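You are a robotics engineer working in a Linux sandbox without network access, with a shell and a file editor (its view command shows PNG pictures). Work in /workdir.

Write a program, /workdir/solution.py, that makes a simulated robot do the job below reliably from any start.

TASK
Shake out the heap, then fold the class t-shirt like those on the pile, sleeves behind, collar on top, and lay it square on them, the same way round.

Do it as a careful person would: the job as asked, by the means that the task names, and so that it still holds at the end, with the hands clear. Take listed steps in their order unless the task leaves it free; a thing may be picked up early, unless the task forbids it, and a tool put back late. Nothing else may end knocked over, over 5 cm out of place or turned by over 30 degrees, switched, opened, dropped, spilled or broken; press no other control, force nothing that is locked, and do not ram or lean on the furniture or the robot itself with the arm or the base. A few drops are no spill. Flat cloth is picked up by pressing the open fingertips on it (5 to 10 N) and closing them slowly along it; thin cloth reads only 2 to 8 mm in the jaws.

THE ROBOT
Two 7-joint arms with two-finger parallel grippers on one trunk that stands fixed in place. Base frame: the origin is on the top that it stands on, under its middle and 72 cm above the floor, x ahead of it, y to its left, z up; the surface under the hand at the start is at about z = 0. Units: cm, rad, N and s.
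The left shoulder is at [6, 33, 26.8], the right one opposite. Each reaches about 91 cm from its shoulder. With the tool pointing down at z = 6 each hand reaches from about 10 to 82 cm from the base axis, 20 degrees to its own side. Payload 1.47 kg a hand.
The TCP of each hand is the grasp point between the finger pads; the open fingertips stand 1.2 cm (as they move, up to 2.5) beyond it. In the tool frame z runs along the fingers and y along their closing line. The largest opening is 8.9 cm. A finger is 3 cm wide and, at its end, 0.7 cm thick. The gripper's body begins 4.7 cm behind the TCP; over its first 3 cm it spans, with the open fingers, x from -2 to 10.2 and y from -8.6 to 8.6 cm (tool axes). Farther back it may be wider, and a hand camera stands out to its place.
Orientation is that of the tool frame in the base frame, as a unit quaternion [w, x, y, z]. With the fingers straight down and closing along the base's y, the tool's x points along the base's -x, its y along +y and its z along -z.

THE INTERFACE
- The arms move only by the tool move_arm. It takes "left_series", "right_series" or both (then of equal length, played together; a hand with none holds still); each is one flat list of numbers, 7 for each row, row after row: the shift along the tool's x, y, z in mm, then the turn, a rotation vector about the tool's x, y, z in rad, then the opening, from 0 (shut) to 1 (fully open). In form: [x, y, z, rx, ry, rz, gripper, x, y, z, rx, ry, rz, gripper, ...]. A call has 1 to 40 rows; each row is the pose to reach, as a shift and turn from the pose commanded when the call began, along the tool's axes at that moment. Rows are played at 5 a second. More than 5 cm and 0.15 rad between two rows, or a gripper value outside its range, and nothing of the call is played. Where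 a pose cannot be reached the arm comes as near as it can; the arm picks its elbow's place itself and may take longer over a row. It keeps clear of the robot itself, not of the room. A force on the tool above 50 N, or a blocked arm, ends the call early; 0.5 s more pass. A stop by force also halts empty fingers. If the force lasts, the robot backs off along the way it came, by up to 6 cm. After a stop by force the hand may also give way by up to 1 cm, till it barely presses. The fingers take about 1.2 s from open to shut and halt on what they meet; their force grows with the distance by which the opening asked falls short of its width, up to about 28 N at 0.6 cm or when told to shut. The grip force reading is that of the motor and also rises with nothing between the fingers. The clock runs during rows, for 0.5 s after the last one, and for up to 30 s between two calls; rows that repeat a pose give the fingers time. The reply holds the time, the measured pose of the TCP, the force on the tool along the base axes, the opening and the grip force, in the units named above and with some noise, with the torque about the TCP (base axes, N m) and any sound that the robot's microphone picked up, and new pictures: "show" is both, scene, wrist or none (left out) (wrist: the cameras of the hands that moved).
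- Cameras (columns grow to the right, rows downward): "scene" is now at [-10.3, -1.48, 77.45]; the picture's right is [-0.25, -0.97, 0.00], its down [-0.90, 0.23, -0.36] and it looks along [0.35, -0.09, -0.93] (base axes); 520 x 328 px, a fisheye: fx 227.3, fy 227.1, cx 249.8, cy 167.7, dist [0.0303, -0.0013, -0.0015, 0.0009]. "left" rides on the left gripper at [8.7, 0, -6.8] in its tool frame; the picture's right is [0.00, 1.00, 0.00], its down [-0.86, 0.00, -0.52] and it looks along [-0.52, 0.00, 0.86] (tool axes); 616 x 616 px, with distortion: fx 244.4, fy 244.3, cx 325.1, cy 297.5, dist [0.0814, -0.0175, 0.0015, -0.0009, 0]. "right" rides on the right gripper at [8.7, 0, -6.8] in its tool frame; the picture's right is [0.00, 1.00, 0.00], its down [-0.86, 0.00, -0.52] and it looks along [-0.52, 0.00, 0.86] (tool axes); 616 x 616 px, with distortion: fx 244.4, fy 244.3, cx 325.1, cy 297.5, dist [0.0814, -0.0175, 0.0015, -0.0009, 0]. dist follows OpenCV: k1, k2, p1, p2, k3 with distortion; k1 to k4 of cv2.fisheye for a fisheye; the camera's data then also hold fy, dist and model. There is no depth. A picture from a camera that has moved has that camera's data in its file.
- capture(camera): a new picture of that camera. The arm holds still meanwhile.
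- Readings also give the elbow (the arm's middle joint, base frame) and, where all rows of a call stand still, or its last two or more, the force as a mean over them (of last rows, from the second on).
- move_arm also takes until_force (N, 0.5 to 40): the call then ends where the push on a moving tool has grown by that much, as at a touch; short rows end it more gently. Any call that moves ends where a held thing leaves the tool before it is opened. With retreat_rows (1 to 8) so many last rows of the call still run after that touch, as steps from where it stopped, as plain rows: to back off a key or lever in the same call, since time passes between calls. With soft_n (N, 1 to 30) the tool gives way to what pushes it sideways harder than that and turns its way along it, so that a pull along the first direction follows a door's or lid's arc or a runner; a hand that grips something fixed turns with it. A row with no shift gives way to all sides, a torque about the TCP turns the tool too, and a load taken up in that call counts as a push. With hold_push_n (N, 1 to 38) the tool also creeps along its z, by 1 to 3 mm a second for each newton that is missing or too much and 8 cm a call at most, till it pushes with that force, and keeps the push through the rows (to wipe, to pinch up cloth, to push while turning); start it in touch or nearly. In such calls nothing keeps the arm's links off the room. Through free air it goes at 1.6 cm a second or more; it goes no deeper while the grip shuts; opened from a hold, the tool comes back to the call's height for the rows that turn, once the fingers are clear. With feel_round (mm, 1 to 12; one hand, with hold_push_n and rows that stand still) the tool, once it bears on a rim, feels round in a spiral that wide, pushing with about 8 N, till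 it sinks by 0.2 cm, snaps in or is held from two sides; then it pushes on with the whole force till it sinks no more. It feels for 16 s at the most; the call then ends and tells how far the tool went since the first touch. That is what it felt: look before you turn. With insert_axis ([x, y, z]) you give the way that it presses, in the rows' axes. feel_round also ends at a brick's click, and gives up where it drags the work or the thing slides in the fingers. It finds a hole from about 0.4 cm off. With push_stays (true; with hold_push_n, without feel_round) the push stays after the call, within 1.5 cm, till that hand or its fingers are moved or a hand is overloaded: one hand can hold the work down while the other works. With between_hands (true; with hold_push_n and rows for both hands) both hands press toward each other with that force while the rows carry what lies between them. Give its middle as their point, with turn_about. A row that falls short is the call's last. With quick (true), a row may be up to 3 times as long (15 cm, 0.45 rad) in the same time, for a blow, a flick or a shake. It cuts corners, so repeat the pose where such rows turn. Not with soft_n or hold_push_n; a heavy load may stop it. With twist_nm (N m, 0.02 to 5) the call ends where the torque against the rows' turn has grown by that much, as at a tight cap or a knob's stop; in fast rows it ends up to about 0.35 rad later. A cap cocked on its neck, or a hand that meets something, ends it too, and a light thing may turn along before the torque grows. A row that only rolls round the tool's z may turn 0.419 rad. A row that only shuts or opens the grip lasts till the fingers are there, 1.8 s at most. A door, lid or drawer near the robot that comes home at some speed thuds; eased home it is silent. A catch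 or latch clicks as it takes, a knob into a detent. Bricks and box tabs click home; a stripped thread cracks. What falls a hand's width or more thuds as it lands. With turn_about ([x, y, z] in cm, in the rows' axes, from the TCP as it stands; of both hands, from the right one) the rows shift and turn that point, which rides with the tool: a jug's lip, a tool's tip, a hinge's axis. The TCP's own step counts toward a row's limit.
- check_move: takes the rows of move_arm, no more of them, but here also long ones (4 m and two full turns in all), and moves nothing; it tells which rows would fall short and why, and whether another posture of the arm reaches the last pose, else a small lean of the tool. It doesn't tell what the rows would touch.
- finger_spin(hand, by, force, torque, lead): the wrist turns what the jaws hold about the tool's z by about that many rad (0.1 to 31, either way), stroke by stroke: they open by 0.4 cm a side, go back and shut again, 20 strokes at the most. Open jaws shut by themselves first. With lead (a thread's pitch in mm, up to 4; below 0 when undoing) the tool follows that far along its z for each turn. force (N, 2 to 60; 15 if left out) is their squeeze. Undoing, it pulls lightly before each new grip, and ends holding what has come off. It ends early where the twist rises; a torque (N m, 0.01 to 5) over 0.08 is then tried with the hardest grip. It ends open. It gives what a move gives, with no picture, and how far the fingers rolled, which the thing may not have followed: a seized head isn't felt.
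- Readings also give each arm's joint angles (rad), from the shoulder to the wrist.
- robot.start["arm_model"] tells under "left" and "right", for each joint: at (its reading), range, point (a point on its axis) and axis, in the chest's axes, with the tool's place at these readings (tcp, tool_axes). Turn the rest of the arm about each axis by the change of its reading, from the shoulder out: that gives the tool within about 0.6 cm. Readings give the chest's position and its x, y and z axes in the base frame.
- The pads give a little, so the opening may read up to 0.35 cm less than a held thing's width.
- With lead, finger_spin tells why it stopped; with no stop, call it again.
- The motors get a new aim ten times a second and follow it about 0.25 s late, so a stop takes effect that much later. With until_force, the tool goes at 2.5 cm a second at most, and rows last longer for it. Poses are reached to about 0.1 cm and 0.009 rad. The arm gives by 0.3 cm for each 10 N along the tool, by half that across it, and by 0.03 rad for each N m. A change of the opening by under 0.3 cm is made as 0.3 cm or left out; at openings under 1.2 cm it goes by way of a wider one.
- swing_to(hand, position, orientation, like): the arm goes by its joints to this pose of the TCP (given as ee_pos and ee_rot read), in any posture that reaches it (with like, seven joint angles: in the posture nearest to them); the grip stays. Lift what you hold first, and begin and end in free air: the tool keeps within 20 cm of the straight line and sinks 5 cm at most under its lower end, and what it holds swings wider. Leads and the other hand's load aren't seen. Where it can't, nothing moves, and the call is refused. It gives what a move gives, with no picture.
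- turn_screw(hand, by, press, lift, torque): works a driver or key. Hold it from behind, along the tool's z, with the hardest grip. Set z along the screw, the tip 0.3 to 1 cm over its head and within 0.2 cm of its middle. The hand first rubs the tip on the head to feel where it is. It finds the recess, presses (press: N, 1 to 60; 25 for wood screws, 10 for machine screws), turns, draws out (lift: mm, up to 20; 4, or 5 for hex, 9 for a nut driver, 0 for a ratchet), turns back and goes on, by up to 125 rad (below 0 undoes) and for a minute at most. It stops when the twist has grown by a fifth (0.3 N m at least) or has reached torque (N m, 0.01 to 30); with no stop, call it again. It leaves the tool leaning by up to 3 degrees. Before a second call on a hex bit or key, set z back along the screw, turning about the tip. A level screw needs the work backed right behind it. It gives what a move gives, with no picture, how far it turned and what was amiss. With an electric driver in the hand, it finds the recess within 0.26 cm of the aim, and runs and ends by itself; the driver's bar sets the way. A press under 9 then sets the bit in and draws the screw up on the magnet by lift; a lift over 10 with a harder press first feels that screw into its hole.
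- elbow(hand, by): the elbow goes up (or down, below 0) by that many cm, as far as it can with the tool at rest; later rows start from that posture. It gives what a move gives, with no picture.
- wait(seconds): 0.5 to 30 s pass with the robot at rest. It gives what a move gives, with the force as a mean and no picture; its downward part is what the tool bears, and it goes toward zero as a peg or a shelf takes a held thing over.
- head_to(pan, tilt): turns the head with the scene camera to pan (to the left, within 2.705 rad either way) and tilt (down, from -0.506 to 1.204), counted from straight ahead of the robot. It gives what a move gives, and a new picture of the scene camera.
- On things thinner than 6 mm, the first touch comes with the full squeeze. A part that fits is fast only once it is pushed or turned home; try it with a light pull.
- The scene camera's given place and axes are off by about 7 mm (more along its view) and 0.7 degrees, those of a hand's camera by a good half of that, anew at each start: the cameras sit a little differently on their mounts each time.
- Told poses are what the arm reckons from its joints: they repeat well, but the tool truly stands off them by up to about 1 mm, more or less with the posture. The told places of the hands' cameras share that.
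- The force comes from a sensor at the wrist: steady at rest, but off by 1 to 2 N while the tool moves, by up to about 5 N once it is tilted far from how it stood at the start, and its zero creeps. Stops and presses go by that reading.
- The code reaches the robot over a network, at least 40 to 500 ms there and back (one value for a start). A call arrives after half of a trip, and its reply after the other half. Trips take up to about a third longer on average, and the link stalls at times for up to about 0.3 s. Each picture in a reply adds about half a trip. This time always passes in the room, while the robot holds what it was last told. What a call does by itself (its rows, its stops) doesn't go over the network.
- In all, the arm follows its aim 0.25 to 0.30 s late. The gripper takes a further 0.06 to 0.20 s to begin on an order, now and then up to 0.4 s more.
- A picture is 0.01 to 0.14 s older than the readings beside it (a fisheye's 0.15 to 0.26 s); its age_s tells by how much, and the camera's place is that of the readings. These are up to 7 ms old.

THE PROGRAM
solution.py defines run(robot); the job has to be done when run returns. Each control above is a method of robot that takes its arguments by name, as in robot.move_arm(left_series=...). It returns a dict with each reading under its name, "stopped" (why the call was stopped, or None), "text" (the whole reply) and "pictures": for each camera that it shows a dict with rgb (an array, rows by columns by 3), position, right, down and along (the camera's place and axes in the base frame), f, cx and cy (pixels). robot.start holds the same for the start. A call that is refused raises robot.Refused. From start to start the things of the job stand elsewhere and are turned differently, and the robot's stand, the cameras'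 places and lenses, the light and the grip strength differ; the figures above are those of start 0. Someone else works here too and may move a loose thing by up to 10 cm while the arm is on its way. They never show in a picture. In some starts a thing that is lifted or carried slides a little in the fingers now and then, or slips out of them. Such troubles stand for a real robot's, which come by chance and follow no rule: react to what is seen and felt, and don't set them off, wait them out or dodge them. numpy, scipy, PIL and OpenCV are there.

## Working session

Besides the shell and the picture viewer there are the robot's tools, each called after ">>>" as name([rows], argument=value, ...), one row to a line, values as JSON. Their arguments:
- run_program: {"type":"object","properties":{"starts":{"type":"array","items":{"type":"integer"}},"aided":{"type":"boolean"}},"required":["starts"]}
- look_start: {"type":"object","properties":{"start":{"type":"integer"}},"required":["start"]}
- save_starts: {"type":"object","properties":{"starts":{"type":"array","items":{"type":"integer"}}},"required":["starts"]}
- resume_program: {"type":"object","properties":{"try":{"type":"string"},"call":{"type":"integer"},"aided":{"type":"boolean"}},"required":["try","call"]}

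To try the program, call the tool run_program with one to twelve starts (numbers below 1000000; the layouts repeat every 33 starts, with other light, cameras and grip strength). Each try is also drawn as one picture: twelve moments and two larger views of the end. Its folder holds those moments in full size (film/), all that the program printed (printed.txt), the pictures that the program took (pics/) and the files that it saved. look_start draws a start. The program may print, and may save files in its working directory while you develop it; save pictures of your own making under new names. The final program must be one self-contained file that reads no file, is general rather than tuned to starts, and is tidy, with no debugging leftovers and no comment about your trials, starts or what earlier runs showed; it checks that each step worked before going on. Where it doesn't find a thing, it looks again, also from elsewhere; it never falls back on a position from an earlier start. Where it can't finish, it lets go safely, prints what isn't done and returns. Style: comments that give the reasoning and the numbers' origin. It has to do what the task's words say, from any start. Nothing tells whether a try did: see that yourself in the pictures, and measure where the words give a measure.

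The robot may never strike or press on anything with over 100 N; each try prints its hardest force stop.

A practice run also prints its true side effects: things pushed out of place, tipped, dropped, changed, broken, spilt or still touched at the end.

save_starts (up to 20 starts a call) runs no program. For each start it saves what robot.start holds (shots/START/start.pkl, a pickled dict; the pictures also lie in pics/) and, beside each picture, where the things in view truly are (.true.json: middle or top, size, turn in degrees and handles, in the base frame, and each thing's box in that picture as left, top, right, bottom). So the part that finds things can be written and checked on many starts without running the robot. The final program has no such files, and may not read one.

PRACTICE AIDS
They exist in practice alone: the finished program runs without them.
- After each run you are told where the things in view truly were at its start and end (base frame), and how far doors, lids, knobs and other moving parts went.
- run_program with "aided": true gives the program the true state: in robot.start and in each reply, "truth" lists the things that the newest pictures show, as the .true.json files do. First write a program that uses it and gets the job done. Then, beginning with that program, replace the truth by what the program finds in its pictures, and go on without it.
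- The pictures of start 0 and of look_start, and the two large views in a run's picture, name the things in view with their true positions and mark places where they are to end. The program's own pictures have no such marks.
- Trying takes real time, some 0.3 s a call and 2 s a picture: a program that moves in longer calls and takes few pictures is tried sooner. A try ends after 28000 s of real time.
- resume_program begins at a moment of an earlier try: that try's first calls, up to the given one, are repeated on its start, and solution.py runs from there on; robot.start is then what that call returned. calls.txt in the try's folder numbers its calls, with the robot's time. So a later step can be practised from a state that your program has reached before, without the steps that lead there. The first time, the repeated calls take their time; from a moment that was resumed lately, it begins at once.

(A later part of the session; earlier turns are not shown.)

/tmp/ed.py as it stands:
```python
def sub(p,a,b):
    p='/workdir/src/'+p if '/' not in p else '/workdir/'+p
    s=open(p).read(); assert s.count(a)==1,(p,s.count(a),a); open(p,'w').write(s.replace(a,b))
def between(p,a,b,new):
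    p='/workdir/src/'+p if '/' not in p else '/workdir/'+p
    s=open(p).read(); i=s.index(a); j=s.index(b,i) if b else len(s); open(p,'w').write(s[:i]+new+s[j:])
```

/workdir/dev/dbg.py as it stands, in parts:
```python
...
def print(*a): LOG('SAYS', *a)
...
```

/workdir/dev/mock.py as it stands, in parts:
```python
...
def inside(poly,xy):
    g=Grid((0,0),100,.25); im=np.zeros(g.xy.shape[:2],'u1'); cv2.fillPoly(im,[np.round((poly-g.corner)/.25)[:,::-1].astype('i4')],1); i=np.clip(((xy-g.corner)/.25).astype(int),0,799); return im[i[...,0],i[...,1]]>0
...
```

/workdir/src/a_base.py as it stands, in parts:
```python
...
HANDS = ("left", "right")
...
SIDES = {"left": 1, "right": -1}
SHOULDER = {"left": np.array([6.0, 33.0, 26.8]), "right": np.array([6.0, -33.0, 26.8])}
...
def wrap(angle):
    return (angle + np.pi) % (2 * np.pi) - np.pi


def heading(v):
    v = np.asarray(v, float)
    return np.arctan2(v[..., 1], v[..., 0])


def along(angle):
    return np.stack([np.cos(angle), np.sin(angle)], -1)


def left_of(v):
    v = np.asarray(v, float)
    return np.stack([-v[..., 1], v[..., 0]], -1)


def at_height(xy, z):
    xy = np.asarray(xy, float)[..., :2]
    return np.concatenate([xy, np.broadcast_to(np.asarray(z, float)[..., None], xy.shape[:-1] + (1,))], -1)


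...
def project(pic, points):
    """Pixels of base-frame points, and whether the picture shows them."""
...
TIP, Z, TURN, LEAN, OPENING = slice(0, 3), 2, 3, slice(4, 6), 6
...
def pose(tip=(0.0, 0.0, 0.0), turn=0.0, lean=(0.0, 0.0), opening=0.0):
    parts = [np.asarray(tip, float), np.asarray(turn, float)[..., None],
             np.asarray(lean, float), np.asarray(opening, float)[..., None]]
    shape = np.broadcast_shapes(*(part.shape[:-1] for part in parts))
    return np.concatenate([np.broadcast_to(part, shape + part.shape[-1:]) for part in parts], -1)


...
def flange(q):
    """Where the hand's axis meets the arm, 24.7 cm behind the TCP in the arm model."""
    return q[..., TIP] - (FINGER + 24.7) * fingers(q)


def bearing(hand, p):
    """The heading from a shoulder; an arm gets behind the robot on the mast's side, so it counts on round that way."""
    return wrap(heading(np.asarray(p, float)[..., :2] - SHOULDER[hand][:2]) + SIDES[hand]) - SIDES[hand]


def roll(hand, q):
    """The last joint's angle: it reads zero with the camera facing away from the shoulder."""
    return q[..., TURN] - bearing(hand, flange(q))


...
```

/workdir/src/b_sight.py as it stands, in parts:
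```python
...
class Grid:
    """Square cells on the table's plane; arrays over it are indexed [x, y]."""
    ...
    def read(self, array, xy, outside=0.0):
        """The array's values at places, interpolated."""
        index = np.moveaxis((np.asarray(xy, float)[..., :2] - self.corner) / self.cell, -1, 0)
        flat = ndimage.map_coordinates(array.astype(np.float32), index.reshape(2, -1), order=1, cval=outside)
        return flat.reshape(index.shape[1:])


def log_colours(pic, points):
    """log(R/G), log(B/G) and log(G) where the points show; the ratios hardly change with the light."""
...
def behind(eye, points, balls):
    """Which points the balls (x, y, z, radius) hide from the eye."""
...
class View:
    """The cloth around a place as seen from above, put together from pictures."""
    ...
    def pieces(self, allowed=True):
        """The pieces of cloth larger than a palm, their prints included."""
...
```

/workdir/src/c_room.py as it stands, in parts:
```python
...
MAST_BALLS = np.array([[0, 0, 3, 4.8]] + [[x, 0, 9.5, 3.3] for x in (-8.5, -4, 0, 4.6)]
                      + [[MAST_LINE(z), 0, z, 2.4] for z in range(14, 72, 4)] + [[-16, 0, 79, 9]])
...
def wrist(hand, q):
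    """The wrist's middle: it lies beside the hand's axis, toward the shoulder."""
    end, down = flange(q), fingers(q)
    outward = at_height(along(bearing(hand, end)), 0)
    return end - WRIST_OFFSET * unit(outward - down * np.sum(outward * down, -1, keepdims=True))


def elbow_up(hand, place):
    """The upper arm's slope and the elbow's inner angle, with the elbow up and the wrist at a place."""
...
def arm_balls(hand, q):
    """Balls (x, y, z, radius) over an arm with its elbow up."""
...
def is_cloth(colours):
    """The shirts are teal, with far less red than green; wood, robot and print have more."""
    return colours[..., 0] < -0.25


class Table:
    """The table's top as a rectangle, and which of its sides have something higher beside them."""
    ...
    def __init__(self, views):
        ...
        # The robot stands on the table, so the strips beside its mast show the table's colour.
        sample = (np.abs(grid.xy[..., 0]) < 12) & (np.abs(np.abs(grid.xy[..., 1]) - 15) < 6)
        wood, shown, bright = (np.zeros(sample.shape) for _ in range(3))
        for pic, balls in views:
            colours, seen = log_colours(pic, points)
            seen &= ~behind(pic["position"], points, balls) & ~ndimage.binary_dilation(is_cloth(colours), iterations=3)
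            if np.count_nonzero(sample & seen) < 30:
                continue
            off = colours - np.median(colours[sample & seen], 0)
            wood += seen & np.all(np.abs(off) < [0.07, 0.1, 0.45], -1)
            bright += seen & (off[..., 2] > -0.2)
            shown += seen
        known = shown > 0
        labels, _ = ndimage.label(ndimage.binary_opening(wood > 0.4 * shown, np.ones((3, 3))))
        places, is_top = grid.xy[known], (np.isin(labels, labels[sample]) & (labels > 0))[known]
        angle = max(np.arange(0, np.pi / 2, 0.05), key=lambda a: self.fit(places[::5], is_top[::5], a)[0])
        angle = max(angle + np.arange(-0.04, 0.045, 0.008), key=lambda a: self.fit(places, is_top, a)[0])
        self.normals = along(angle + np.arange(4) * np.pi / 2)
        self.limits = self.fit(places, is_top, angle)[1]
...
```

```bash
cd /workdir; head -45 runs/029_start141/log.txt | cut -c1-200; ls runs/029_start141/pics | head -40; for s in 150 137 157 154; do grep -A3 -B3 'would meet the other arm' runs/029_start$s/log.txt | grep 'fold_in_half' | head -4 | cut -c1-300; echo; done
```

```text
1 [5 t=3.9 c=1] survey<prepare L 29.5,37.8,43.0,0.2,-0.0,-0.0 w2.96 F-0 q-0.6,-0.7,0.2,1.9,0.1,1.9,-0.2 R 29.5,-37.8,42.9,-0.2,0.0,0.0 w2.96 F0 q-0.2,-0.7,-0.0,2.0,-0.0,1.9,0.0  
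2 [9 t=6.4 c=1] look_round<survey L 29.5,37.8,43.0,0.2,-0.0,-0.0 w2.96 F-0 q-0.6,-0.7,0.2,1.9,0.1,1.9,-0.2 R 29.5,-37.7,42.9,-0.2,0.0,0.0 w2.96 F0 q-0.2,-0.7,-0.0,1.9,-0.0,1.9,0.0  
3 [12 t=9.3 c=1] look_round<survey L 29.5,37.8,43.0,0.2,-0.0,-0.0 w2.96 F0 q-0.6,-0.7,0.2,1.9,0.1,1.9,-0.2 R 29.5,-37.7,42.9,-0.2,0.0,0.0 w2.96 F0 q-0.2,-0.7,-0.0,1.9,-0.0,1.9,0.0  
4 [17 t=12.1 c=1] look_round<survey L 29.5,37.8,43.0,0.2,-0.0,-0.0 w2.96 F0 q-0.6,-0.7,0.2,1.9,0.1,1.9,-0.2 R 29.5,-37.7,42.9,-0.2,0.0,0.0 w2.96 F0 q-0.2,-0.7,-0.0,1.9,-0.0,1.9,0.0  
5 [21 t=14.9 c=1] follow<travel L 26.9,18.7,33.5,0.1,0.0,0.0 w2.96 F0 q-0.5,-1.0,0.5,2.2,0.5,1.8,0.1 R 29.5,-37.7,42.9,-0.2,0.0,0.0 w2.96 F0 q-0.2,-0.7,-0.0,1.9,-0.0,1.9,0.0  
6 [23 t=16.5 c=1] set_elbow<set_elbows L 27.0,18.7,33.5,0.1,0.0,-0.0 w2.96 F0 q0.2,-0.8,0.2,2.3,0.1,1.6,0.5 R 29.5,-37.7,42.9,-0.2,0.0,0.0 w2.96 F0 q-0.2,-0.7,-0.0,1.9,-0.0,1.9,0.0  
7 [25 t=18.5 c=1] follow<travel L 14.7,8.2,26.0,-0.0,0.0,0.0 w2.96 F-0 q0.4,-0.9,0.5,2.5,0.4,1.5,0.7 R 29.5,-37.7,42.9,-0.2,0.0,0.0 w2.96 F0 q-0.2,-0.7,-0.0,1.9,-0.0,1.9,0.0  
9 [30 t=20.5 c=1] set_elbow<set_elbows L 14.7,8.1,26.0,-0.0,0.0,0.0 w2.96 F0 q1.1,-0.8,0.1,2.5,0.1,1.4,1.2 R 29.5,-37.7,42.9,-0.2,0.0,0.0 w2.96 F0 q-0.2,-0.7,-0.0,1.9,-0.0,1.9,0.0  
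10 [32 t=21.9 c=1] follow<travel L 14.7,17.2,26.1,-0.0,-0.0,-0.0 w2.96 F0 q1.1,-1.1,-0.0,2.6,0.0,1.6,1.1 R 29.5,-37.7,42.9,-0.2,0.0,0.0 w2.96 F0 q-0.2,-0.7,-0.0,1.9,-0.0,1.9,0.0  
pile
12 [39 t=24.9 c=2] follow<travel L 26.9,27.1,36.7,0.1,0.0,-0.0 w2.96 F-0 q1.0,-0.9,-0.3,2.2,-0.3,1.8,0.8 R 29.5,-37.7,42.9,-0.2,0.0,0.0 w2.96 F0 q-0.2,-0.7,-0.0,1.9,-0.0,1.9,0.0  
13 [41 t=26.4 c=2] set_elbow<set_elbows L 26.9,27.0,36.7,0.1,0.0,0.0 w2.96 F-0 q0.6,-0.8,-0.1,2.2,-0.1,1.8,0.6 R 29.5,-37.7,42.9,-0.2,0.0,0.0 w2.96 F0 q-0.2,-0.7,-0.0,1.9,-0.0,1.9,0.0  
14 [43 t=27.9 c=2] follow<travel L 29.6,37.8,43.0,0.2,-0.0,-0.0 w2.96 F-0 q0.5,-0.7,-0.3,1.9,-0.2,1.9,0.4 R 29.5,-37.7,42.9,-0.2,0.0,0.0 w2.96 F0 q-0.2,-0.7,-0.0,1.9,-0.0,1.9,0.0  
15 [46 t=29.4 c=2] look_round<survey L 29.6,37.8,43.0,0.2,-0.0,-0.0 w2.96 F-0 q0.5,-0.7,-0.3,1.9,-0.2,1.9,0.4 R 29.5,-37.7,42.9,-0.2,0.0,0.0 w2.96 F0 q-0.2,-0.7,-0.0,1.9,-0.0,1.9,0.0  
16 [51 t=32.2 c=2] look_round<survey L 29.6,37.8,43.0,0.2,-0.0,-0.0 w2.96 F-0 q0.5,-0.7,-0.3,1.9,-0.2,1.9,0.4 R 29.5,-37.7,42.9,-0.2,0.0,0.0 w2.96 F0 q-0.2,-0.7,-0.0,1.9,-0.0,1.9,0.0  
17 [54 t=35.0 c=2] look_round<survey L 29.6,37.8,43.0,0.2,-0.0,-0.0 w2.96 F-0 q0.5,-0.7,-0.3,1.9,-0.2,1.9,0.4 R 29.5,-37.7,42.9,-0.2,0.0,0.0 w2.96 F0 q-0.2,-0.7,-0.0,1.9,-0.0,1.9,0.0  
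18 [57 t=36.9 c=3] set_elbow<set_elbows L 29.6,37.7,43.0,0.2,-0.0,-0.0 w2.96 F-0 q0.4,-0.7,-0.3,1.9,-0.2,1.9,0.3 R 29.5,-37.7,43.0,-0.2,0.0,0.0 w2.96 F0 q-0.2,-0.7,-0.0,1.9,-0.0,1.9,0.0  
19 [59 t=38.8 c=3] follow<travel L 26.3,17.6,39.4,0.5,0.0,-0.0 w2.96 F0 q0.4,-0.7,0.2,2.1,0.1,1.8,1.0 R 29.5,-37.7,42.9,-0.2,0.0,0.0 w2.96 F0 q-0.2,-0.7,-0.0,1.9,-0.0,1.9,0.0  
20 [61 t=40.9 c=3] follow<travel L 7.9,6.3,36.0,0.8,-0.0,0.0 w2.96 F0 q0.4,-0.9,0.6,2.1,0.5,1.8,1.6 R 29.5,-37.7,42.9,-0.2,0.0,0.0 w2.96 F0 q-0.2,-0.7,-0.0,1.9,-0.0,1.9,0.0  
22 [67 t=42.9 c=3] set_elbow<set_elbows L 8.0,6.3,36.0,0.8,-0.0,0.0 w2.96 F0 q1.1,-0.7,0.2,2.2,0.2,1.7,2.1 R 29.5,-37.7,43.0,-0.2,0.0,0.0 w2.96 F0 q-0.2,-0.7,-0.0,1.9,-0.0,1.9,0.0  
23 [69 t=44.3 c=3] follow<travel L 1.5,12.7,36.0,0.8,0.0,0.0 w2.96 F0 q1.2,-0.9,0.3,2.3,0.2,1.8,2.2 R 29.5,-37.7,42.9,-0.2,0.0,0.0 w2.96 F0 q-0.2,-0.7,-0.0,1.9,-0.0,1.9,0.0  
pile
25 [75 t=47.1 c=4] set_elbow<set_elbows L 1.5,12.7,36.0,0.8,-0.0,0.0 w2.96 F-0 q1.7,-0.9,0.0,2.3,0.0,1.8,2.5 R 29.5,-37.7,43.0,-0.2,0.0,0.0 w2.96 F0 q-0.2,-0.7,-0.0,1.9,-0.0,1.9,0.0  
26 [79 t=49.9 c=4] follow<travel L -14.5,21.5,41.9,-2.2,0.0,-0.0 w2.96 F-0 q2.6,-0.7,0.0,2.0,0.0,1.8,0.4 R 29.5,-37.7,42.9,-0.2,0.0,0.0 w2.96 F0 q-0.2,-0.7,-0.0,1.9,-0.0,1.9,0.0  
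27 [80 t=51.3 c=4] follow<travel L -16.7,24.9,43.0,-2.8,-0.0,0.0 w2.96 F-0 q2.7,-0.7,0.1,1.9,0.0,1.9,-0.1 R 29.5,-37.7,42.9,-0.2,0.0,0.0 w2.96 F-0 q-0.2,-0.7,-0.0,1.9,-0.0,1.9,0.0  
28 [83 t=53.0 c=4] look_round<survey L -16.7,24.9,43.0,-2.8,-0.0,0.0 w2.96 F-0 q2.7,-0.7,0.1,1.9,0.0,1.9,-0.1 R 29.5,-37.7,42.9,-0.2,0.0,0.0 w2.96 F0 q-0.2,-0.7,-0.0,1.9,-0.0,1.9,0.0  
29 [87 t=55.8 c=4] look_round<survey L -16.7,24.9,43.0,-2.8,-0.0,0.0 w2.96 F-0 q2.7,-0.7,0.1,1.9,0.0,1.9,-0.1 R 29.5,-37.7,42.9,-0.2,0.0,0.0 w2.96 F0 q-0.2,-0.7,-0.0,1.9,-0.0,1.9,0.0  
30 [90 t=58.6 c=4] look_round<survey L -16.7,24.9,43.0,-2.8,-0.0,0.0 w2.96 F-0 q2.7,-0.7,0.1,1.9,0.0,1.9,-0.1 R 29.5,-37.7,42.9,-0.2,0.0,0.0 w2.96 F0 q-0.2,-0.7,-0.0,1.9,-0.0,1.9,0.0  
31 [94 t=60.9 c=5] follow<travel L -4.7,11.6,36.1,-2.9,-0.0,0.0 w2.96 F-0 q2.6,-0.8,-0.3,2.2,-0.2,1.7,-0.6 R 29.5,-37.7,42.9,-0.2,0.0,0.0 w2.96 F-0 q-0.2,-0.7,-0.0,1.9,-0.0,1.9,0.0  
32 [95 t=62.1 c=5] set_elbow<set_elbows L -4.7,11.6,36.1,-2.9,-0.0,0.0 w2.96 F-1 q2.5,-0.8,-0.2,2.2,-0.2,1.7,-0.6 R 29.5,-37.7,42.9,-0.2,0.0,0.0 w2.96 F-0 q-0.2,-0.7,-0.0,1.9,-0.0,1.9,0.0  
33 [97 t=64.0 c=5] follow<travel L 17.3,12.0,27.7,-3.1,-0.0,0.0 w2.96 F-0 q2.3,-1.2,-0.6,2.4,-0.6,1.8,-1.2 R 29.5,-37.7,42.9,-0.2,0.0,0.0 w2.96 F0 q-0.2,-0.7,-0.0,1.9,-0.0,1.9,0.0  
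34 [100 t=66.0 c=5] set_elbow<set_elbows L 17.3,12.0,27.7,-3.1,-0.0,0.0 w2.96 F0 q1.3,-0.9,-0.1,2.5,-0.1,1.5,-1.9 R 29.5,-37.7,42.9,-0.2,0.0,0.0 w2.96 F-0 q-0.2,-0.7,-0.0,1.9,-0.0,1.9,0.0  
35 [101 t=67.1 c=5] follow<travel L 21.0,14.5,25.9,-3.1,-0.0,-0.0 w2.96 F-0 q1.3,-0.9,-0.3,2.5,-0.2,1.5,-2.0 R 29.5,-37.7,42.9,-0.2,0.0,0.0 w2.96 F0 q-0.2,-0.7,-0.0,1.9,-0.0,1.9,0.0  
37 [104 t=68.8 c=5] follow<travel L 21.1,5.5,25.9,-3.1,-0.0,-0.0 w2.96 F0 q1.3,-0.6,-0.2,2.4,-0.1,1.3,-2.0 R 29.5,-37.8,42.9,-0.2,0.0,0.0 w2.96 F-0 q-0.2,-0.7,-0.0,1.9,-0.0,1.9,0.0  
pile
39 [112 t=72.6 c=6] follow<travel L 31.7,27.2,37.4,-0.9,0.0,-0.0 w2.96 F0 q0.6,-0.7,-0.2,2.1,-0.1,1.7,-0.5 R 29.5,-37.7,42.9,-0.2,0.0,0.0 w2.96 F-0 q-0.2,-0.7,-0.0,1.9,-0.0,1.9,0.0  
40 [114 t=74.4 c=6] follow<travel L 29.6,37.7,43.0,0.2,-0.0,-0.0 w2.96 F-1 q0.2,-0.7,-0.2,1.9,-0.1,1.9,0.2 R 29.5,-37.7,42.9,-0.2,0.0,0.0 w2.96 F-0 q-0.2,-0.7,-0.0,1.9,-0.0,1.9,0.0  
SAYS At 74 s: no pile of folded shirts is to be seen.
41 [117 t=75.6 c=6] survey<prepare L 29.5,37.8,43.1,0.2,-0.0,0.0 w2.96 F-0 q0.2,-0.7,-0.2,1.9,-0.1,1.9,0.2 R 29.5,-37.9,43.0,-0.2,-0.0,-0.0 w2.96 F-0 q-0.2,-0.7,-0.0,1.9,-0.0,1.9,0.0  
42 [119 t=77.1 c=6] look_round<survey L 29.5,37.8,43.1,0.2,-0.0,0.0 w2.96 F-0 q0.2,-0.7,-0.2,1.9,-0.1,1.9,0.2 R 29.5,-37.9,43.0,-0.2,-0.0,-0.0 w2.96 F0 q-0.2,-0.7,-0.0,1.9,-0.0,1.9,0.0  
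43 [123 t=79.9 c=6] look_round<survey L 29.5,37.8,43.1,0.2,-0.0,0.0 w2.96 F-0 q0.2,-0.7,-0.2,1.9,-0.1,1.9,0.2 R 29.5,-37.9,43.0,-0.2,-0.0,-0.0 w2.96 F-0 q-0.2,-0.7,-0.0,1.9,-0.0,1.9,0.0  
44 [126 t=82.7 c=6] look_round<survey L 29.5,37.8,43.1,0.2,-0.0,0.0 w2.96 F-0 q0.2,-0.7,-0.2,1.9,-0.1,1.9,0.2 R 29.5,-37.9,43.0,-0.2,-0.0,-0.0 w2.96 F-0 q-0.2,-0.7,-0.0,1.9,-0.0,1.9,0.0  
45 [133 t=85.5 c=7] follow<travel L 26.9,18.8,33.4,0.1,0.0,0.0 w2.96 F-0 q0.3,-0.8,0.2,2.3,0.1,1.6,0.5 R 29.5,-37.9,43.0,-0.2,-0.0,-0.0 w2.96 F0 q-0.2,-0.7,-0.0,1.9,-0.0,1.9,0.0  
46 [134 t=87.3 c=7] follow<travel L 14.7,8.0,26.1,-0.0,-0.0,-0.0 w2.96 F-0 q0.5,-0.9,0.5,2.5,0.4,1.5,0.8 R 29.5,-37.9,43.0,-0.2,-0.0,-0.0 w2.96 F0 q-0.2,-0.7,-0.0,1.9,-0.0,1.9,0.0  
48 [138 t=89.0 c=7] set_elbow<set_elbows L 14.7,8.1,26.1,-0.0,-0.0,-0.0 w2.96 F-0 q0.9,-0.8,0.2,2.5,0.2,1.4,1.0 R 29.5,-37.9,43.0,-0.2,-0.0,-0.0 w2.96 F0 q-0.2,-0.7,-0.0,1.9,-0.0,1.9,0.0  
000_left.json
000_left.png
000_right.json
000_right.png
000_scene.json
000_scene.png
002_scene.json
002_scene.png
003_scene.json
003_scene.png
004_scene.json
004_scene.png
009_left.json
009_left.png
012_left.json
012_left.png
017_scene.json
017_scene.png
018_scene.json
018_scene.png
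019_scene.json
019_scene.png
024_left.json
024_left.png
027_left.json
027_left.png
032_scene.json
032_scene.png
033_scene.json
033_scene.png
034_scene.json
034_scene.png
041_left.json
041_left.png
043_left.json
043_left.png
049_scene.json
049_scene.png
050_scene.json
050_scene.png
128 [1817 t=311.2 c=32] tuck_under<fold_in_half L 28.2,18.8,19.0,-3.4,0.1,0.0 w0.72 F-0 q0.8,-0.8,-0.2,2.7,-0.2,1.2,-2.6 R 39.9,14.6,19.0,-0.3,0.0,0.0 w0.64 F-0 q0.6,0.4,0.4,1.6,-0.1,1.2,1.4  
129 [1870 t=315.1 c=32] tuck_under<fold_in_half L 22.5,2.1,2.5,-3.5,0.1,0.2 w0.72 F0 q1.0,0.1,0.2,2.5,-0.3,0.7,-2.1 R 33.6,-3.0,1.7,-0.3,0.0,0.3 w0.64 F-0 q0.4,0.1,0.5,2.7,0.9,0.2,0.3  left hand out of reach, approached as far as the arm can: row 15 (row 15: the arm would meet the other arm; short b
130 [1885 t=316.3 c=32] tuck_under<fold_in_half L 22.2,1.8,2.3,-3.5,0.1,0.2 w0.72 F0 q1.0,0.1,0.2,2.5,-0.3,0.7,-2.1 R 33.6,-2.9,1.8,-0.3,0.0,0.3 w0.64 F-1 q0.4,0.1,0.5,2.7,0.8,0.2,0.4  left hand out of reach, approached as far as the arm can: row 2 (row 2: the arm would meet the other arm; short by 
131 [1921 t=318.9 c=32] tuck_under<fold_in_half L 28.2,19.0,18.9,-3.4,0.1,0.0 w0.72 F-0 q0.8,-0.8,-0.2,2.7,-0.2,1.2,-2.6 R 39.8,14.6,18.9,-0.3,0.0,0.0 w0.64 F-1 q0.6,0.4,0.4,1.6,-0.1,1.2,1.4  

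224 [3573 t=525.8 c=39] tuck_under<fold_in_half L 26.0,19.0,19.4,-3.4,0.0,-0.0 w0.65 F-0 q1.0,-0.9,-0.3,2.7,-0.2,1.3,-2.6 R 37.4,15.6,19.5,-0.3,-0.0,0.0 w0.65 F0 q0.7,0.4,0.4,1.6,-0.1,1.2,1.4  
226 [3616 t=531.1 c=39] tuck_under<fold_in_half L 21.3,2.8,3.8,-3.4,0.1,0.2 w0.65 F0 q0.9,0.0,0.3,2.5,-0.2,0.8,-2.1 R 32.4,-1.6,2.6,-0.3,-0.0,0.4 w0.65 F0 q0.4,0.1,0.4,2.6,0.9,0.3,0.3  left hand out of reach, approached as far as the arm can: row 14 (row 14: the arm would meet the other arm; short b
227 [3624 t=532.1 c=39] tuck_under<fold_in_half L 21.2,2.4,3.4,-3.4,0.1,0.2 w0.65 F0 q0.9,0.0,0.3,2.5,-0.2,0.8,-2.1 R 32.4,-1.6,2.5,-0.3,-0.0,0.4 w0.65 F1 q0.4,0.1,0.4,2.6,0.9,0.3,0.2  left hand out of reach, approached as far as the arm can: row 1 (row 1: the arm would meet the other arm; short by 
228 [3650 t=535.2 c=39] tuck_under<fold_in_half L 26.0,19.0,19.5,-3.4,0.0,0.0 w0.65 F-0 q0.8,-0.9,-0.1,2.7,-0.1,1.2,-2.7 R 37.3,15.7,19.4,-0.3,-0.0,0.0 w0.65 F0 q0.7,0.4,0.4,1.6,-0.1,1.2,1.4  

218 [3629 t=541.6 c=41] tuck_under<fold_in_half L 24.4,17.3,18.6,-3.5,0.0,-0.0 w0.67 F-1 q0.9,-0.9,-0.1,2.8,-0.1,1.2,-2.7 R 36.3,13.2,18.6,-0.3,-0.0,0.0 w0.65 F-0 q0.6,0.3,0.4,1.7,-0.1,1.1,1.4  
219 [3655 t=544.9 c=41] tuck_under<fold_in_half L 19.8,3.7,5.1,-3.5,0.0,0.2 w0.67 F-0 q1.0,-0.1,0.2,2.6,-0.1,0.8,-2.2 R 31.3,-0.7,4.8,-0.3,0.0,0.4 w0.65 F0 q0.5,-0.0,0.4,2.7,0.8,0.3,0.5  left hand out of reach, approached as far as the arm can: row 12 (row 12: the arm would meet the other arm; short
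220 [3663 t=546.0 c=41] tuck_under<fold_in_half L 19.8,3.6,5.1,-3.5,0.0,0.2 w0.67 F-0 q1.0,-0.1,0.2,2.6,-0.1,0.8,-2.2 R 31.5,-0.7,4.9,-0.3,0.0,0.4 w0.65 F-0 q0.5,-0.0,0.4,2.7,0.8,0.3,0.5  left hand out of reach, approached as far as the arm can: row 1 (row 1: the arm would meet the other arm; short 
221 [3684 t=548.2 c=41] tuck_under<fold_in_half L 24.4,17.2,18.7,-3.5,0.0,-0.0 w0.67 F-0 q0.9,-0.9,-0.1,2.8,-0.1,1.2,-2.7 R 36.3,13.2,18.6,-0.3,-0.0,0.0 w0.6 F-0 q0.6,0.3,0.4,1.7,-0.1,1.1,1.4  

164 [2291 t=356.6 c=35] tuck_under<fold_in_half L 28.0,21.5,20.4,-3.4,0.1,0.1 w0.64 F-1 q0.8,-0.9,-0.2,2.7,-0.3,1.3,-2.6 R 39.6,17.6,20.4,-0.3,-0.0,0.1 w0.64 F-0 q0.7,0.5,0.4,1.5,-0.2,1.2,1.4  
165 [2343 t=360.2 c=35] tuck_under<fold_in_half L 21.6,3.1,2.1,-3.5,0.1,0.2 w0.64 F0 q1.0,0.0,0.2,2.6,-0.3,0.7,-2.1 R 33.0,-1.3,1.8,-0.3,0.1,0.3 w0.64 F0 q0.3,0.1,0.6,2.6,0.8,0.2,0.4  left hand out of reach, approached as far as the arm can: row 15 (row 15: the arm would meet the other arm; short by
166 [2359 t=361.5 c=35] tuck_under<fold_in_half L 21.5,2.9,1.9,-3.5,0.1,0.2 w0.64 F-0 q1.0,0.0,0.2,2.6,-0.3,0.7,-2.1 R 32.5,-2.4,1.0,-0.3,0.1,0.3 w0.64 F1 q0.3,0.1,0.6,2.7,0.9,0.1,0.3  left hand out of reach, approached as far as the arm can: row 3 (row 3: the arm would meet the other arm; short by 
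```

```bash
cd /workdir; python3 - <<'E'
import cv2,numpy as np
d='runs/029_start141/pics/'
ims=[cv2.imread(d+f'{k:03d}_scene.png') for k in (2,3,4,17,18,19)]
cv2.imwrite('v/a.jpg',np.vstack([np.hstack(ims[:3]),np.hstack(ims[3:])]))
E
grep -n "^\(def\|class\)" dev/mock.py | head -30; ls dev
```

```text
22:def inside(poly,xy):
24:class Rob:
58:def sym(p): p=np.array(p,float); return np.r_[p,p[::-1]*[1,-1]]
59:def tinit(self,v): self.__dict__.update(tabs[S])
62:def hook(cls,name,f):
66:def put(p,*pr): CL[:]=[p,*pr]
69:def ld(j,ways,frame):
76:def lk(j,expected,*a,**k):
83:def t3(j,ways): j.slung=ways; put(np.array([(90,90),(91,90),(90,91.)]))
base0.py
cam.py
cat.py
cl.sh
dbg.py
ds.py
dv.py
e10.py
e11.py
e12.py
e13.py
e14.py
e15.py
e16.py
e17.py
e7.py
e8.py
e9.py
kin.py
lay.py
lg.sh
mock.py
mocks.sh
mont.py
pl.py
pl2.py
raw.py
sheet.py
sw.py
t1.py
t2.py
t3.py
t4.py
t5.py
tabs.pkl
top.py
tops.py
vp.py
vs.py
x0.py
x1.py
x1_flap.py
xl.sh
xp.py
```

View /workdir/v/a.jpg

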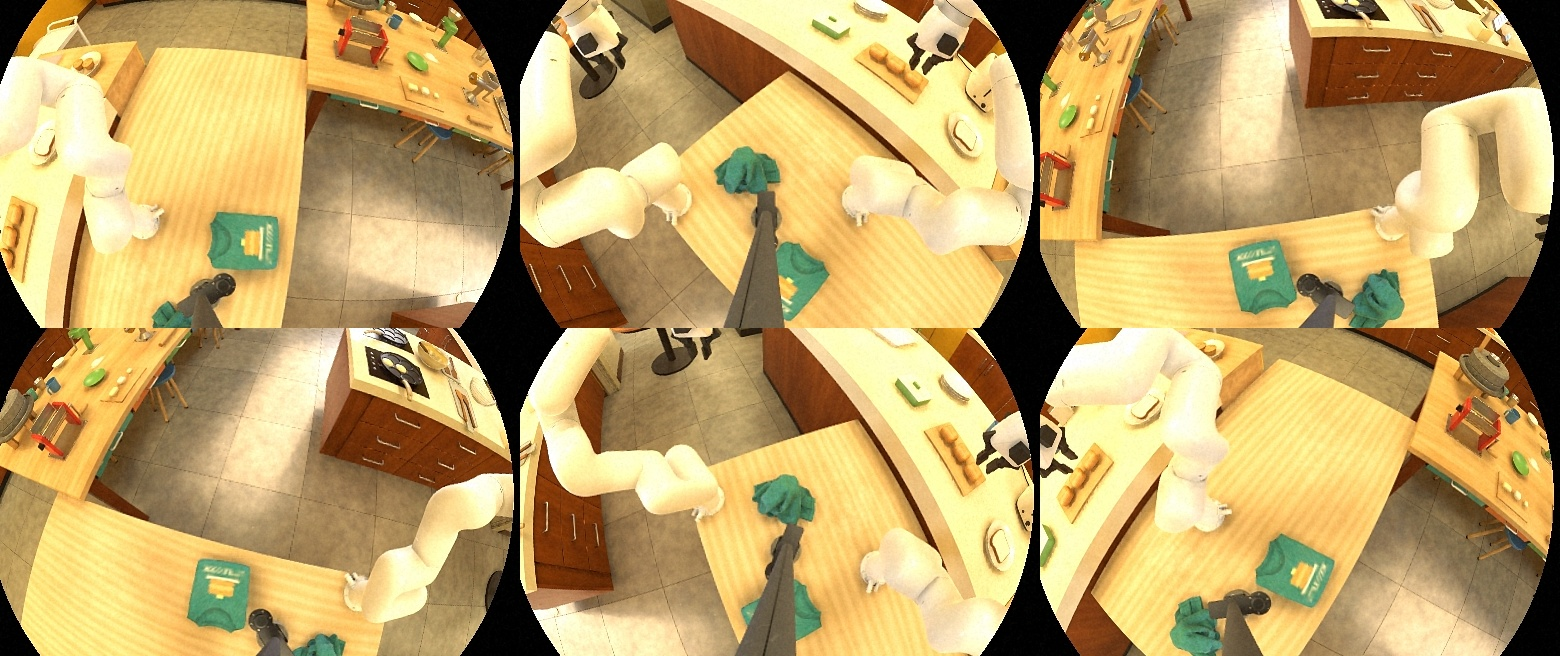

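```bash
cd /workdir; cat runs/029_start141/pics/002_scene.json; cat > /tmp/tb.py <<'E'
import sys,glob,json,pickle,cv2,numpy as np
exec(''.join(open(f).read() for f in sorted(glob.glob('/workdir/src/*.py'))))
def load(f):
    p=json.load(open(f)); p={k:(np.array(v,float) if isinstance(v,list) else v) for k,v in p.items()}; p['rgb']=cv2.imread(f[:-5]+'.png')[...,::-1].copy(); return p
def parkedballs(back=()):
    out=[]
    for h in HANDS:
        a=SIDES[h]*.2; q=pose(at_height(SHOULDER[h][:2]+24*along(a),43),a,opening=3); out.append(arm_balls(h,q)+[0,0,0,1.5])
    return np.concatenate(out+[MAST_BALLS[MAST_BALLS[:,2]<58]])
def sights_of(d):
    fs=[f for f in sorted(glob.glob(d+'/pics/0*_scene.json')) if 'true' not in f][1:4]
    P=[load(f) for f in fs]
    if len(P)<3 or max(int(f.split('/')[-1][:3]) for f in fs)>9: return None
    return [(P[k],parkedballs()) for k in (1,0,2)]
if __name__=='__main__':
  for d in sys.argv[1:]:
    s=sights_of(d); t=Table(s); print(d,np.degrees(heading(t.normals[0])).round(),t.limits,t.walls)
    view=View(s,(0,0),height=3.0,half=84.,cell=.5)
    for p in view.pieces(): pts=view.grid.xy[p]; print(pts.mean(0),len(pts)/4,t.inside(pts.mean(0)))
E
python3 /tmp/tb.py runs/029_start141 runs/028_start9
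```

```text
{"position": [-19.47, -4.76, 77.45], "right": [-0.8075, 0.5899, 0.0], "down": [0.5498, 0.7525, -0.3626], "along": [-0.2139, -0.2928, -0.932], "f": 227.3, "cx": 249.8, "cy": 167.7, "fy": 227.1, "dist": [0.0303, -0.0013, -0.0015, 0.0009], "model": "fisheye", "age_s": 0.193}runs/029_start141 44.0 [41.  25.5  7.  38. ] [2, 3]
[-18.3506865   -9.20537757] 218.5 -12.606848305297575
[17.69001919  8.10892514] 260.5 22.62941211475875
runs/028_start9 45.0 [ 41.5  26.5 110.5  53.5] [3]
[-17.07281553 -10.57220874] 206.0 21.930712612515162
[17.15359477  6.75957049] 267.75 24.58057915095673
```

```bash
cd /workdir; cat > /tmp/tb2.py <<'E'
import sys; sys.path.insert(0,'/tmp')
from tb import *
s=sights_of('runs/029_start141'); grid=Grid((0,0),110,1.); points=at_height(grid.xy,0)
sample=(np.abs(grid.xy[...,0])<12)&(np.abs(np.abs(grid.xy[...,1])-15)<6); out=[]
for pic,balls in s:
    c,seen=log_colours(pic,points); seen&=~behind(pic['position'],points,balls)&~ndimage.binary_dilation(is_cloth(c),iterations=3)
    m=np.median(c[sample&seen],0); off=c-m; print(m,np.exp(m[2]),(sample&seen).sum())
    for p in [(-20,-30),(-40,-40),(-60,-60),(30,0),(30,20),(0,-15),(0,15),(-30,10),(45,-20)]:
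        i=tuple((np.array(p)+110).astype(int)); print('  ',p,seen[i],off[i].round(2),np.exp(c[i][2]+np.array([c[i][0],0,c[i][1]])).round())
    g=np.exp(c[...,2]); im=np.clip(np.stack([g*np.exp(c[...,1]),g,g*np.exp(c[...,0])],-1),0,255).astype('u1'); im[~seen]=0
    ok=seen&np.all(np.abs(off)<[.07,.1,.45],-1); im2=im.copy(); im2[ok]=(0,0,255)
    out.append(np.vstack([im[::-1,::-1],im2[::-1,::-1]]))
cv2.imwrite('v/a.jpg',cv2.resize(np.hstack(out),None,fx=2,fy=2))
E
python3 /tmp/tb2.py
```

```text
[ 0.16870022 -0.58468485  5.379392  ] 216.89038 459
   (-20, -30) True [ 0.07 -0.02 -0.07] [257. 203. 111.]
   (-40, -40) False [ 0.02  0.83 -3.84] [6. 5. 6.]
   (-60, -60) False [ 0.02  0.83 -3.84] [6. 5. 6.]
   (30, 0) True [-0.03  0.03  0.03] [258. 224. 128.]
   (30, 20) True [-0.06  0.03  0.06] [257. 231. 132.]
   (0, -15) True [-0.01  0.    0.01] [257. 218. 122.]
   (0, 15) True [-0.04  0.03  0.05] [258. 227. 131.]
   (-30, 10) True [-0.03  0.32 -0.82] [110.  96.  74.]
   (45, -20) True [-0.04  0.03  0.04] [258. 225. 130.]
[ 0.13102388 -0.5659883   5.4169264 ] 225.18593 298
   (-20, -30) True [ 0.09 -0.05 -0.1 ] [255. 204. 110.]
   (-40, -40) True [-0.05  0.05  0.04] [256. 235. 140.]
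   (-60, -60) True [-0.02 -0.    0.02] [258. 230. 131.]
   (30, 0) False [-0.08  0.57 -4.21] [4. 3. 3.]
   (30, 20) False [-0.08  0.57 -4.21] [4. 3. 3.]
   (0, -15) True [ 0.    0.01 -0.01] [256. 224. 128.]
   (0, 15) False [-0.08  0.57 -4.21] [4. 3. 3.]
   (-30, 10) True [ 0.02  0.23 -0.44] [169. 145. 103.]
   (45, -20) True [-0.01 -0.03  0.01] [256. 227. 125.]
[ 0.14407635 -0.5577526   5.402685  ] 222.00172 235
   (-20, -30) False [-0.53  0.36 -3.66] [4. 6. 5.]
   (-40, -40) True [-0.05  0.02  0.06] [257. 235. 137.]
   (-60, -60) True [-0.05 -0.01  0.05] [258. 234. 133.]
   (30, 0) False [-0.53  0.36 -3.66] [4. 6. 5.]
   (30, 20) True [-0.03  0.01  0.02] [255. 226. 131.]
   (0, -15) False [-0.53  0.36 -3.66] [4. 6. 5.]
   (0, 15) True [-0.05  0.06  0.06] [258. 235. 143.]
   (-30, 10) True [ 0.03  0.18 -0.46] [167. 141.  97.]
   (45, -20) False [-0.53  0.36 -3.66] [4. 6. 5.]
```

View /workdir/v/a.jpg

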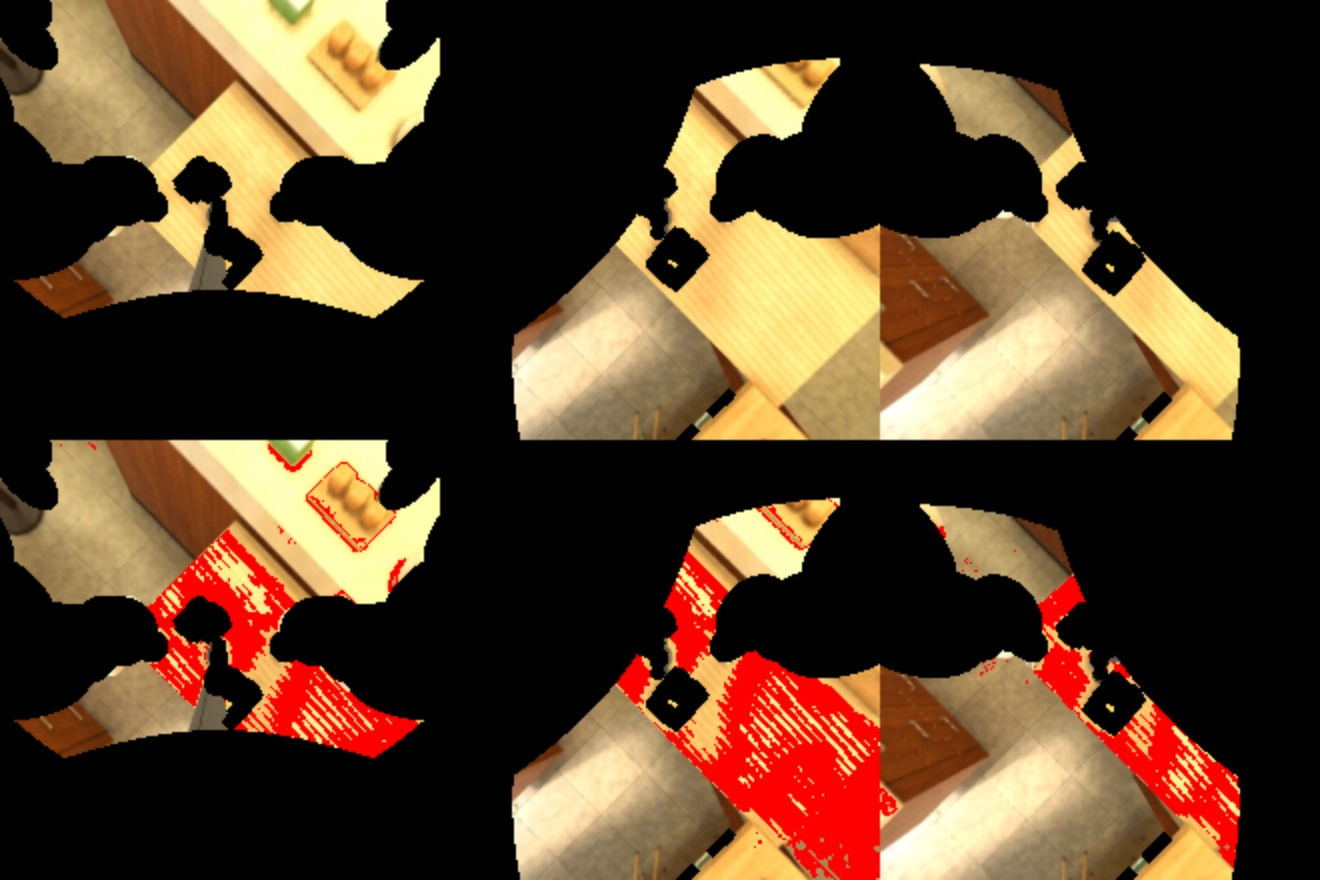

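```bash
cd /workdir; python3 - <<'E'
import sys; sys.path.insert(0,'/tmp')
from ed import *
sub('src/c_room.py',"""            off = colours - np.median(colours[sample & seen], 0)
            wood += seen & np.all(np.abs(off) < [0.07, 0.1, 0.45], -1)
""","""            usual = np.median(colours[sample & seen], 0)
            off, glaring = colours - usual, usual[0] + usual[2] > np.log(235)  # then the red is cut off, and tells little
            wood += seen & np.all(np.abs(off) < [0.07 + 0.13 * glaring, 0.1, 0.45], -1)
""")
E
cat > /tmp/tb3.py <<'E'
import sys,re; sys.path.insert(0,'/tmp')
from tb import *
R={}
for d in sorted(glob.glob('runs/02[3-9]_*')+glob.glob('runs/03*_*')):
    n=int(d.split('start')[1]); 
    if n in R: continue
    s=sights_of(d)
    if s: R[n]=(d,s)
for n in sorted(R,key=lambda n:(n%33,n)):
    d,s=R[n]; line=f'{n%33:2d} {n:3d} '
    pic=s[0][0]; px,_=project(pic,np.array([[0,15,0],[0,-15,0],[5,15,0],[-5,-15,0]])); line+=str(np.median([pic['rgb'][int(v),int(u)] for u,v in px],0).astype(int))
    for g in (1,float(sys.argv[1])):
        ss=[({**p,'rgb':np.clip(p['rgb']*g,0,255).astype('u1')},b) for p,b in s]
        t=Table(ss); a=np.degrees(heading(t.normals[0])).round(); line+=f' | {a:.0f} '+' '.join(f'{x:.0f}' for x in t.limits)+f' {t.walls}'
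    print(line)
E
OMP_NUM_THREADS=1 python3 /tmp/tb3.py 1.2
```

```text
 0   0 [196 155  89] | 46 36 68 44 82 [2] | 46 36 68 44 82 [2]
 0  66 [197 153  81] | 44 36 68 45 82 [2] | 44 36 68 45 82 [2]
 0  99 [203 161  92] | 45 36 69 44 83 [2] | 45 36 69 44 83 [2]
 0 132 [176 135  72] | 45 36 68 44 82 [2] | 45 36 68 44 82 [2]
 1   1 [185 142  81] | 44 36 26 116 54 [3] | 44 37 26 116 54 [3]
 1  67 [190 151  81] | 44 37 26 116 54 [3] | 44 37 26 116 54 [3]
 1 100 [221 176  93] | 45 37 26 126 54 [3] | 45 37 26 124 54 [3]
 1 133 [243 203 120] | 45 36 26 150 54 [3] | 45 36 26 150 53 [3]
 2   2 [163 127  70] | 45 36 68 43 81 [2] | 45 35 68 43 81 [2]
 2 134 [202 150  78] | 45 36 68 44 82 [2] | 45 36 68 44 82 [2]
 3   3 [208 164  91] | 45 42 26 111 54 [3] | 45 41 26 112 56 [3]
 3  69 [195 150  82] | 45 42 26 110 54 [3] | 44 42 26 110 54 [3]
 4   4 [172 134  71] | 46 42 26 109 54 [3] | 46 42 26 109 54 [3]
 4  70 [181 136  69] | 44 42 26 109 54 [3] | 44 41 26 109 54 [3]
 4 103 [221 181 107] | 45 41 26 116 54 [3] | 45 41 26 116 54 [3]
 5   5 [244 198 112] | 45 42 26 115 54 [3] | 45 42 26 115 54 [3]
 5 104 [193 152  85] | 45 40 26 109 52 [3] | 45 40 26 109 52 [3]
 5 137 [231 177 100] | 45 42 26 110 54 [3] | 45 42 26 110 54 [3]
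 6  72 [211 165  89] | 46 38 32 116 49 [3] | 46 38 32 116 49 [3]
 6 105 [218 168  90] | 46 36 31 113 48 [3] | 46 36 31 113 48 [3]
 7   7 [180 136  72] | 45 36 68 44 82 [2] | 45 36 68 44 82 [2]
 7  73 [202 162  89] | 46 34 68 44 82 [2] | 46 34 68 44 82 [2]
 7 106 [164 139  80] | 45 35 68 44 81 [2] | 45 35 68 44 81 [2]
 7 139 [174 131  70] | 45 38 71 47 86 [2] | 46 38 71 46 86 [2]
 8   8 [181 146  77] | 44 35 30 113 48 [3] | 44 35 30 113 48 [3]
 9   9 [225 180 104] | 45 42 26 110 54 [3] | 45 42 26 110 54 [3]
 9 141 [255 210 114] | 44 43 26 150 52 [3] | 45 40 26 150 50 [3]
10  10 [194 151  83] | 45 42 36 108 43 [3] | 45 42 36 108 43 [3]
10  76 [221 172  95] | 46 41 36 108 42 [3] | 46 41 36 108 43 [3]
10 109 [177 150  84] | 45 42 36 111 44 [3] | 45 42 36 111 44 [3]
11  11 [194 146  79] | 45 36 68 44 78 [2] | 45 36 68 44 78 [2]
11 143 [239 188 107] | 45 36 68 44 78 [2] | 47 34 111 44 78 [2]
13  13 [187 153  86] | 45 41 26 110 54 [3] | 45 41 26 110 54 [3]
13  79 [197 153  84] | 45 40 26 108 54 [3] | 45 40 26 108 54 [3]
13 112 [185 137  72] | 46 40 26 107 52 [3] | 46 40 26 108 52 [3]
13 145 [185 146  77] | 45 41 26 108 52 [3] | 45 41 26 108 52 [3]
14  14 [162 132  75] | 45 36 69 44 83 [2] | 45 36 69 44 83 [2]
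15  15 [188 146  79] | 45 40 26 108 53 [3] | 45 40 26 108 54 [3]
15  81 [178 140  80] | 45 42 26 110 54 [3] | 45 42 26 110 54 [3]
15 114 [193 143  78] | 45 40 26 108 54 [3] | 45 40 26 108 54 [3]
18  18 [199 162  95] | 44 40 26 117 52 [3] | 43 41 26 116 53 [3]
18  84 [237 185 101] | 45 42 28 111 54 [3] | 45 42 27 111 52 [3]
18 117 [192 149  81] | 45 40 26 108 52 [3] | 45 40 26 108 52 [3]
18 150 [186 149  84] | 45 41 26 110 54 [3] | 45 41 26 110 54 [3]
21  21 [154 115  59] | 45 40 26 108 52 [3] | 45 40 26 108 52 [3]
21  87 [231 177  98] | 43 41 26 112 53 [3] | 43 41 26 112 53 [3]
21 120 [174 136  74] | 44 42 26 110 54 [3] | 45 42 26 110 53 [3]
22  22 [245 195 107] | 45 41 31 110 48 [3] | 45 41 31 110 46 [3]
22  88 [204 157  84] | 44 41 30 109 49 [3] | 44 41 30 109 49 [3]
22 121 [190 141  72] | 46 40 31 110 48 [3] | 46 41 31 110 48 [3]
22 154 [208 164  88] | 46 41 31 109 48 [3] | 46 41 31 109 48 [3]
25 157 [214 156  83] | 45 37 31 115 48 [3] | 45 37 31 115 48 [3]
28  28 [184 141  76] | 46 36 68 44 80 [2] | 46 36 68 44 80 [2]
30 162 [191 153  80] | 45 36 32 114 47 [3] | 45 36 32 114 48 [3]
```

```bash
cd /workdir; cat > /tmp/w1.py <<'E'
import sys,re; sys.path.insert(0,'/tmp')
from tb import *
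D=[]
for f in glob.glob('runs/02[79]_*/log.txt'):
    for l in open(f):
        m=re.match(r'\d+ \[.*?\] (\S+) L (\S+) w\S+ F\S+ q(\S+) R (\S+) w\S+ F\S+ q(\S+)',l)
        if m:
            for h,a,b in (('left',2,3),('right',4,5)):
                q=np.r_[eval(m[a]),0]; j=np.array(eval(m[b]))
                if np.hypot(*q[4:6])>.15: D.append((h,q,j,m[1]))
rows=[]
for h,q,j,w in D:
    b=bearing(h,flange(q)); out=along(b); slope,inner=elbow_up(h,wrist(h,q)); p0=inner+slope-np.pi/2-.223
    r,s=q[LEAN]@out,q[LEAN]@left_of(out)
    d=wrap(roll(h,q)-j[6]*SIDES[h])   # true heading of offset minus bearing
    rows.append((d,p0,r,s,j[5],j[2],wrap(j[0]+SIDES[h]*b)))
R=np.array(rows); d,p0,r,s,j6,j3,j1=R.T
print(len(R),np.std(j6-(p0-r)),np.mean(j6-(p0-r)))
pred=np.arctan2(-s*np.cos(p0),np.maximum(np.sin(p0-r),.2))
up=(np.abs(j3)<.7)
print(up.sum(),np.std(d[up]),np.std((d-pred)[up]),np.polyfit(pred[up],d[up],1))
for lo,hi in ((-1,.3),(.3,.5),(.5,.8),(.8,1.2),(1.2,3)):
    k=up&(p0-r>lo)&(p0-r<hi); print(lo,hi,k.sum(),np.std(d[k]).round(2),np.std((d-pred)[k]).round(2),np.polyfit(pred[k],d[k],1).round(2) if k.sum()>3 else '')
k=up&(np.abs(pred)>.4); print(np.c_[d,pred,p0,r,s,j6,j3][k][::3].round(2)[:40])
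E
python3 /tmp/w1.py
```

```text
1548 0.14956987073186195 0.07620310954248684
1029 0.29925863578720563 0.28506329388866175 [0.58026152 0.0749857 ]
-1 0.3 38 0.43 0.29 [0.65 0.03]
0.3 0.5 38 0.28 0.29 [0.47 0.13]
0.5 0.8 233 0.24 0.21 [0.57 0.04]
0.8 1.2 368 0.16 0.16 [0.5  0.01]
1.2 3 352 0.39 0.38 [1.27 0.17]
[[ 0.51  0.61  0.38 -0.18 -0.41  0.8  -0.3 ]
 [-0.76 -0.62  0.29  0.28  0.15  0.1   0.6 ]
 [-0.51 -0.65  0.56  0.04  0.45  0.7  -0.  ]
 [ 0.62  0.58  0.61 -0.07 -0.5   1.    0.6 ]
 [-0.5  -0.95  0.43  0.26  0.31  0.3   0.4 ]
 [ 0.33  0.44  0.7   0.11 -0.34  0.7  -0.2 ]
 [-0.08 -0.5   0.4   0.02  0.22  0.4   0.4 ]
 [-0.42 -0.81  0.43  0.28  0.23  0.2  -0.5 ]
 [ 0.18  0.53  0.41 -0.08 -0.3   0.6   0.3 ]
 [ 0.55  0.45  0.63 -0.02 -0.36  0.9   0.4 ]
 [ 0.49  0.41  0.6   0.05 -0.28  0.7   0.3 ]
 [-0.26 -0.46  0.95 -0.2   0.78  1.3  -0.3 ]
 [-0.15 -0.44  0.38 -0.28  0.31  0.7  -0.4 ]
 [ 0.23  0.41  0.67  0.08 -0.31  0.7   0.5 ]
 [-0.67 -0.98  0.35  0.25  0.31  0.3   0.4 ]
 [ 0.19  0.54  0.41 -0.08 -0.31  0.6   0.3 ]
 [ 0.64  0.71  0.58  0.08 -0.49  0.9   0.4 ]
 [ 0.19  0.43  0.71  0.1  -0.35  0.7  -0.4 ]
 [ 0.22  0.49  0.45  0.12 -0.19  0.4   0.6 ]
 [-0.68 -0.9   0.43 -0.14  0.75  0.9   0.3 ]
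 [ 0.15  0.48  0.45  0.09 -0.21  0.3   0.4 ]
 [-0.12  0.47  0.46 -0.1  -0.3   0.6   0.6 ]
 [-0.17 -0.47  1.01 -0.49  0.96  1.7   0.1 ]
 [ 0.48  0.69  0.96  0.24 -0.97  1.2   0.3 ]
 [ 0.18  0.44  0.57  0.05 -0.28  0.5  -0.4 ]
 [ 0.04 -0.48  0.41  0.06  0.19  0.4   0.5 ]
 [ 0.13 -0.56  0.35  0.06  0.19  0.2   0.6 ]
 [ 0.51  0.71  0.96  0.26 -0.97  1.1   0.3 ]
 [-0.15 -0.51  1.01 -0.49  1.06  1.8  -0.  ]]
```

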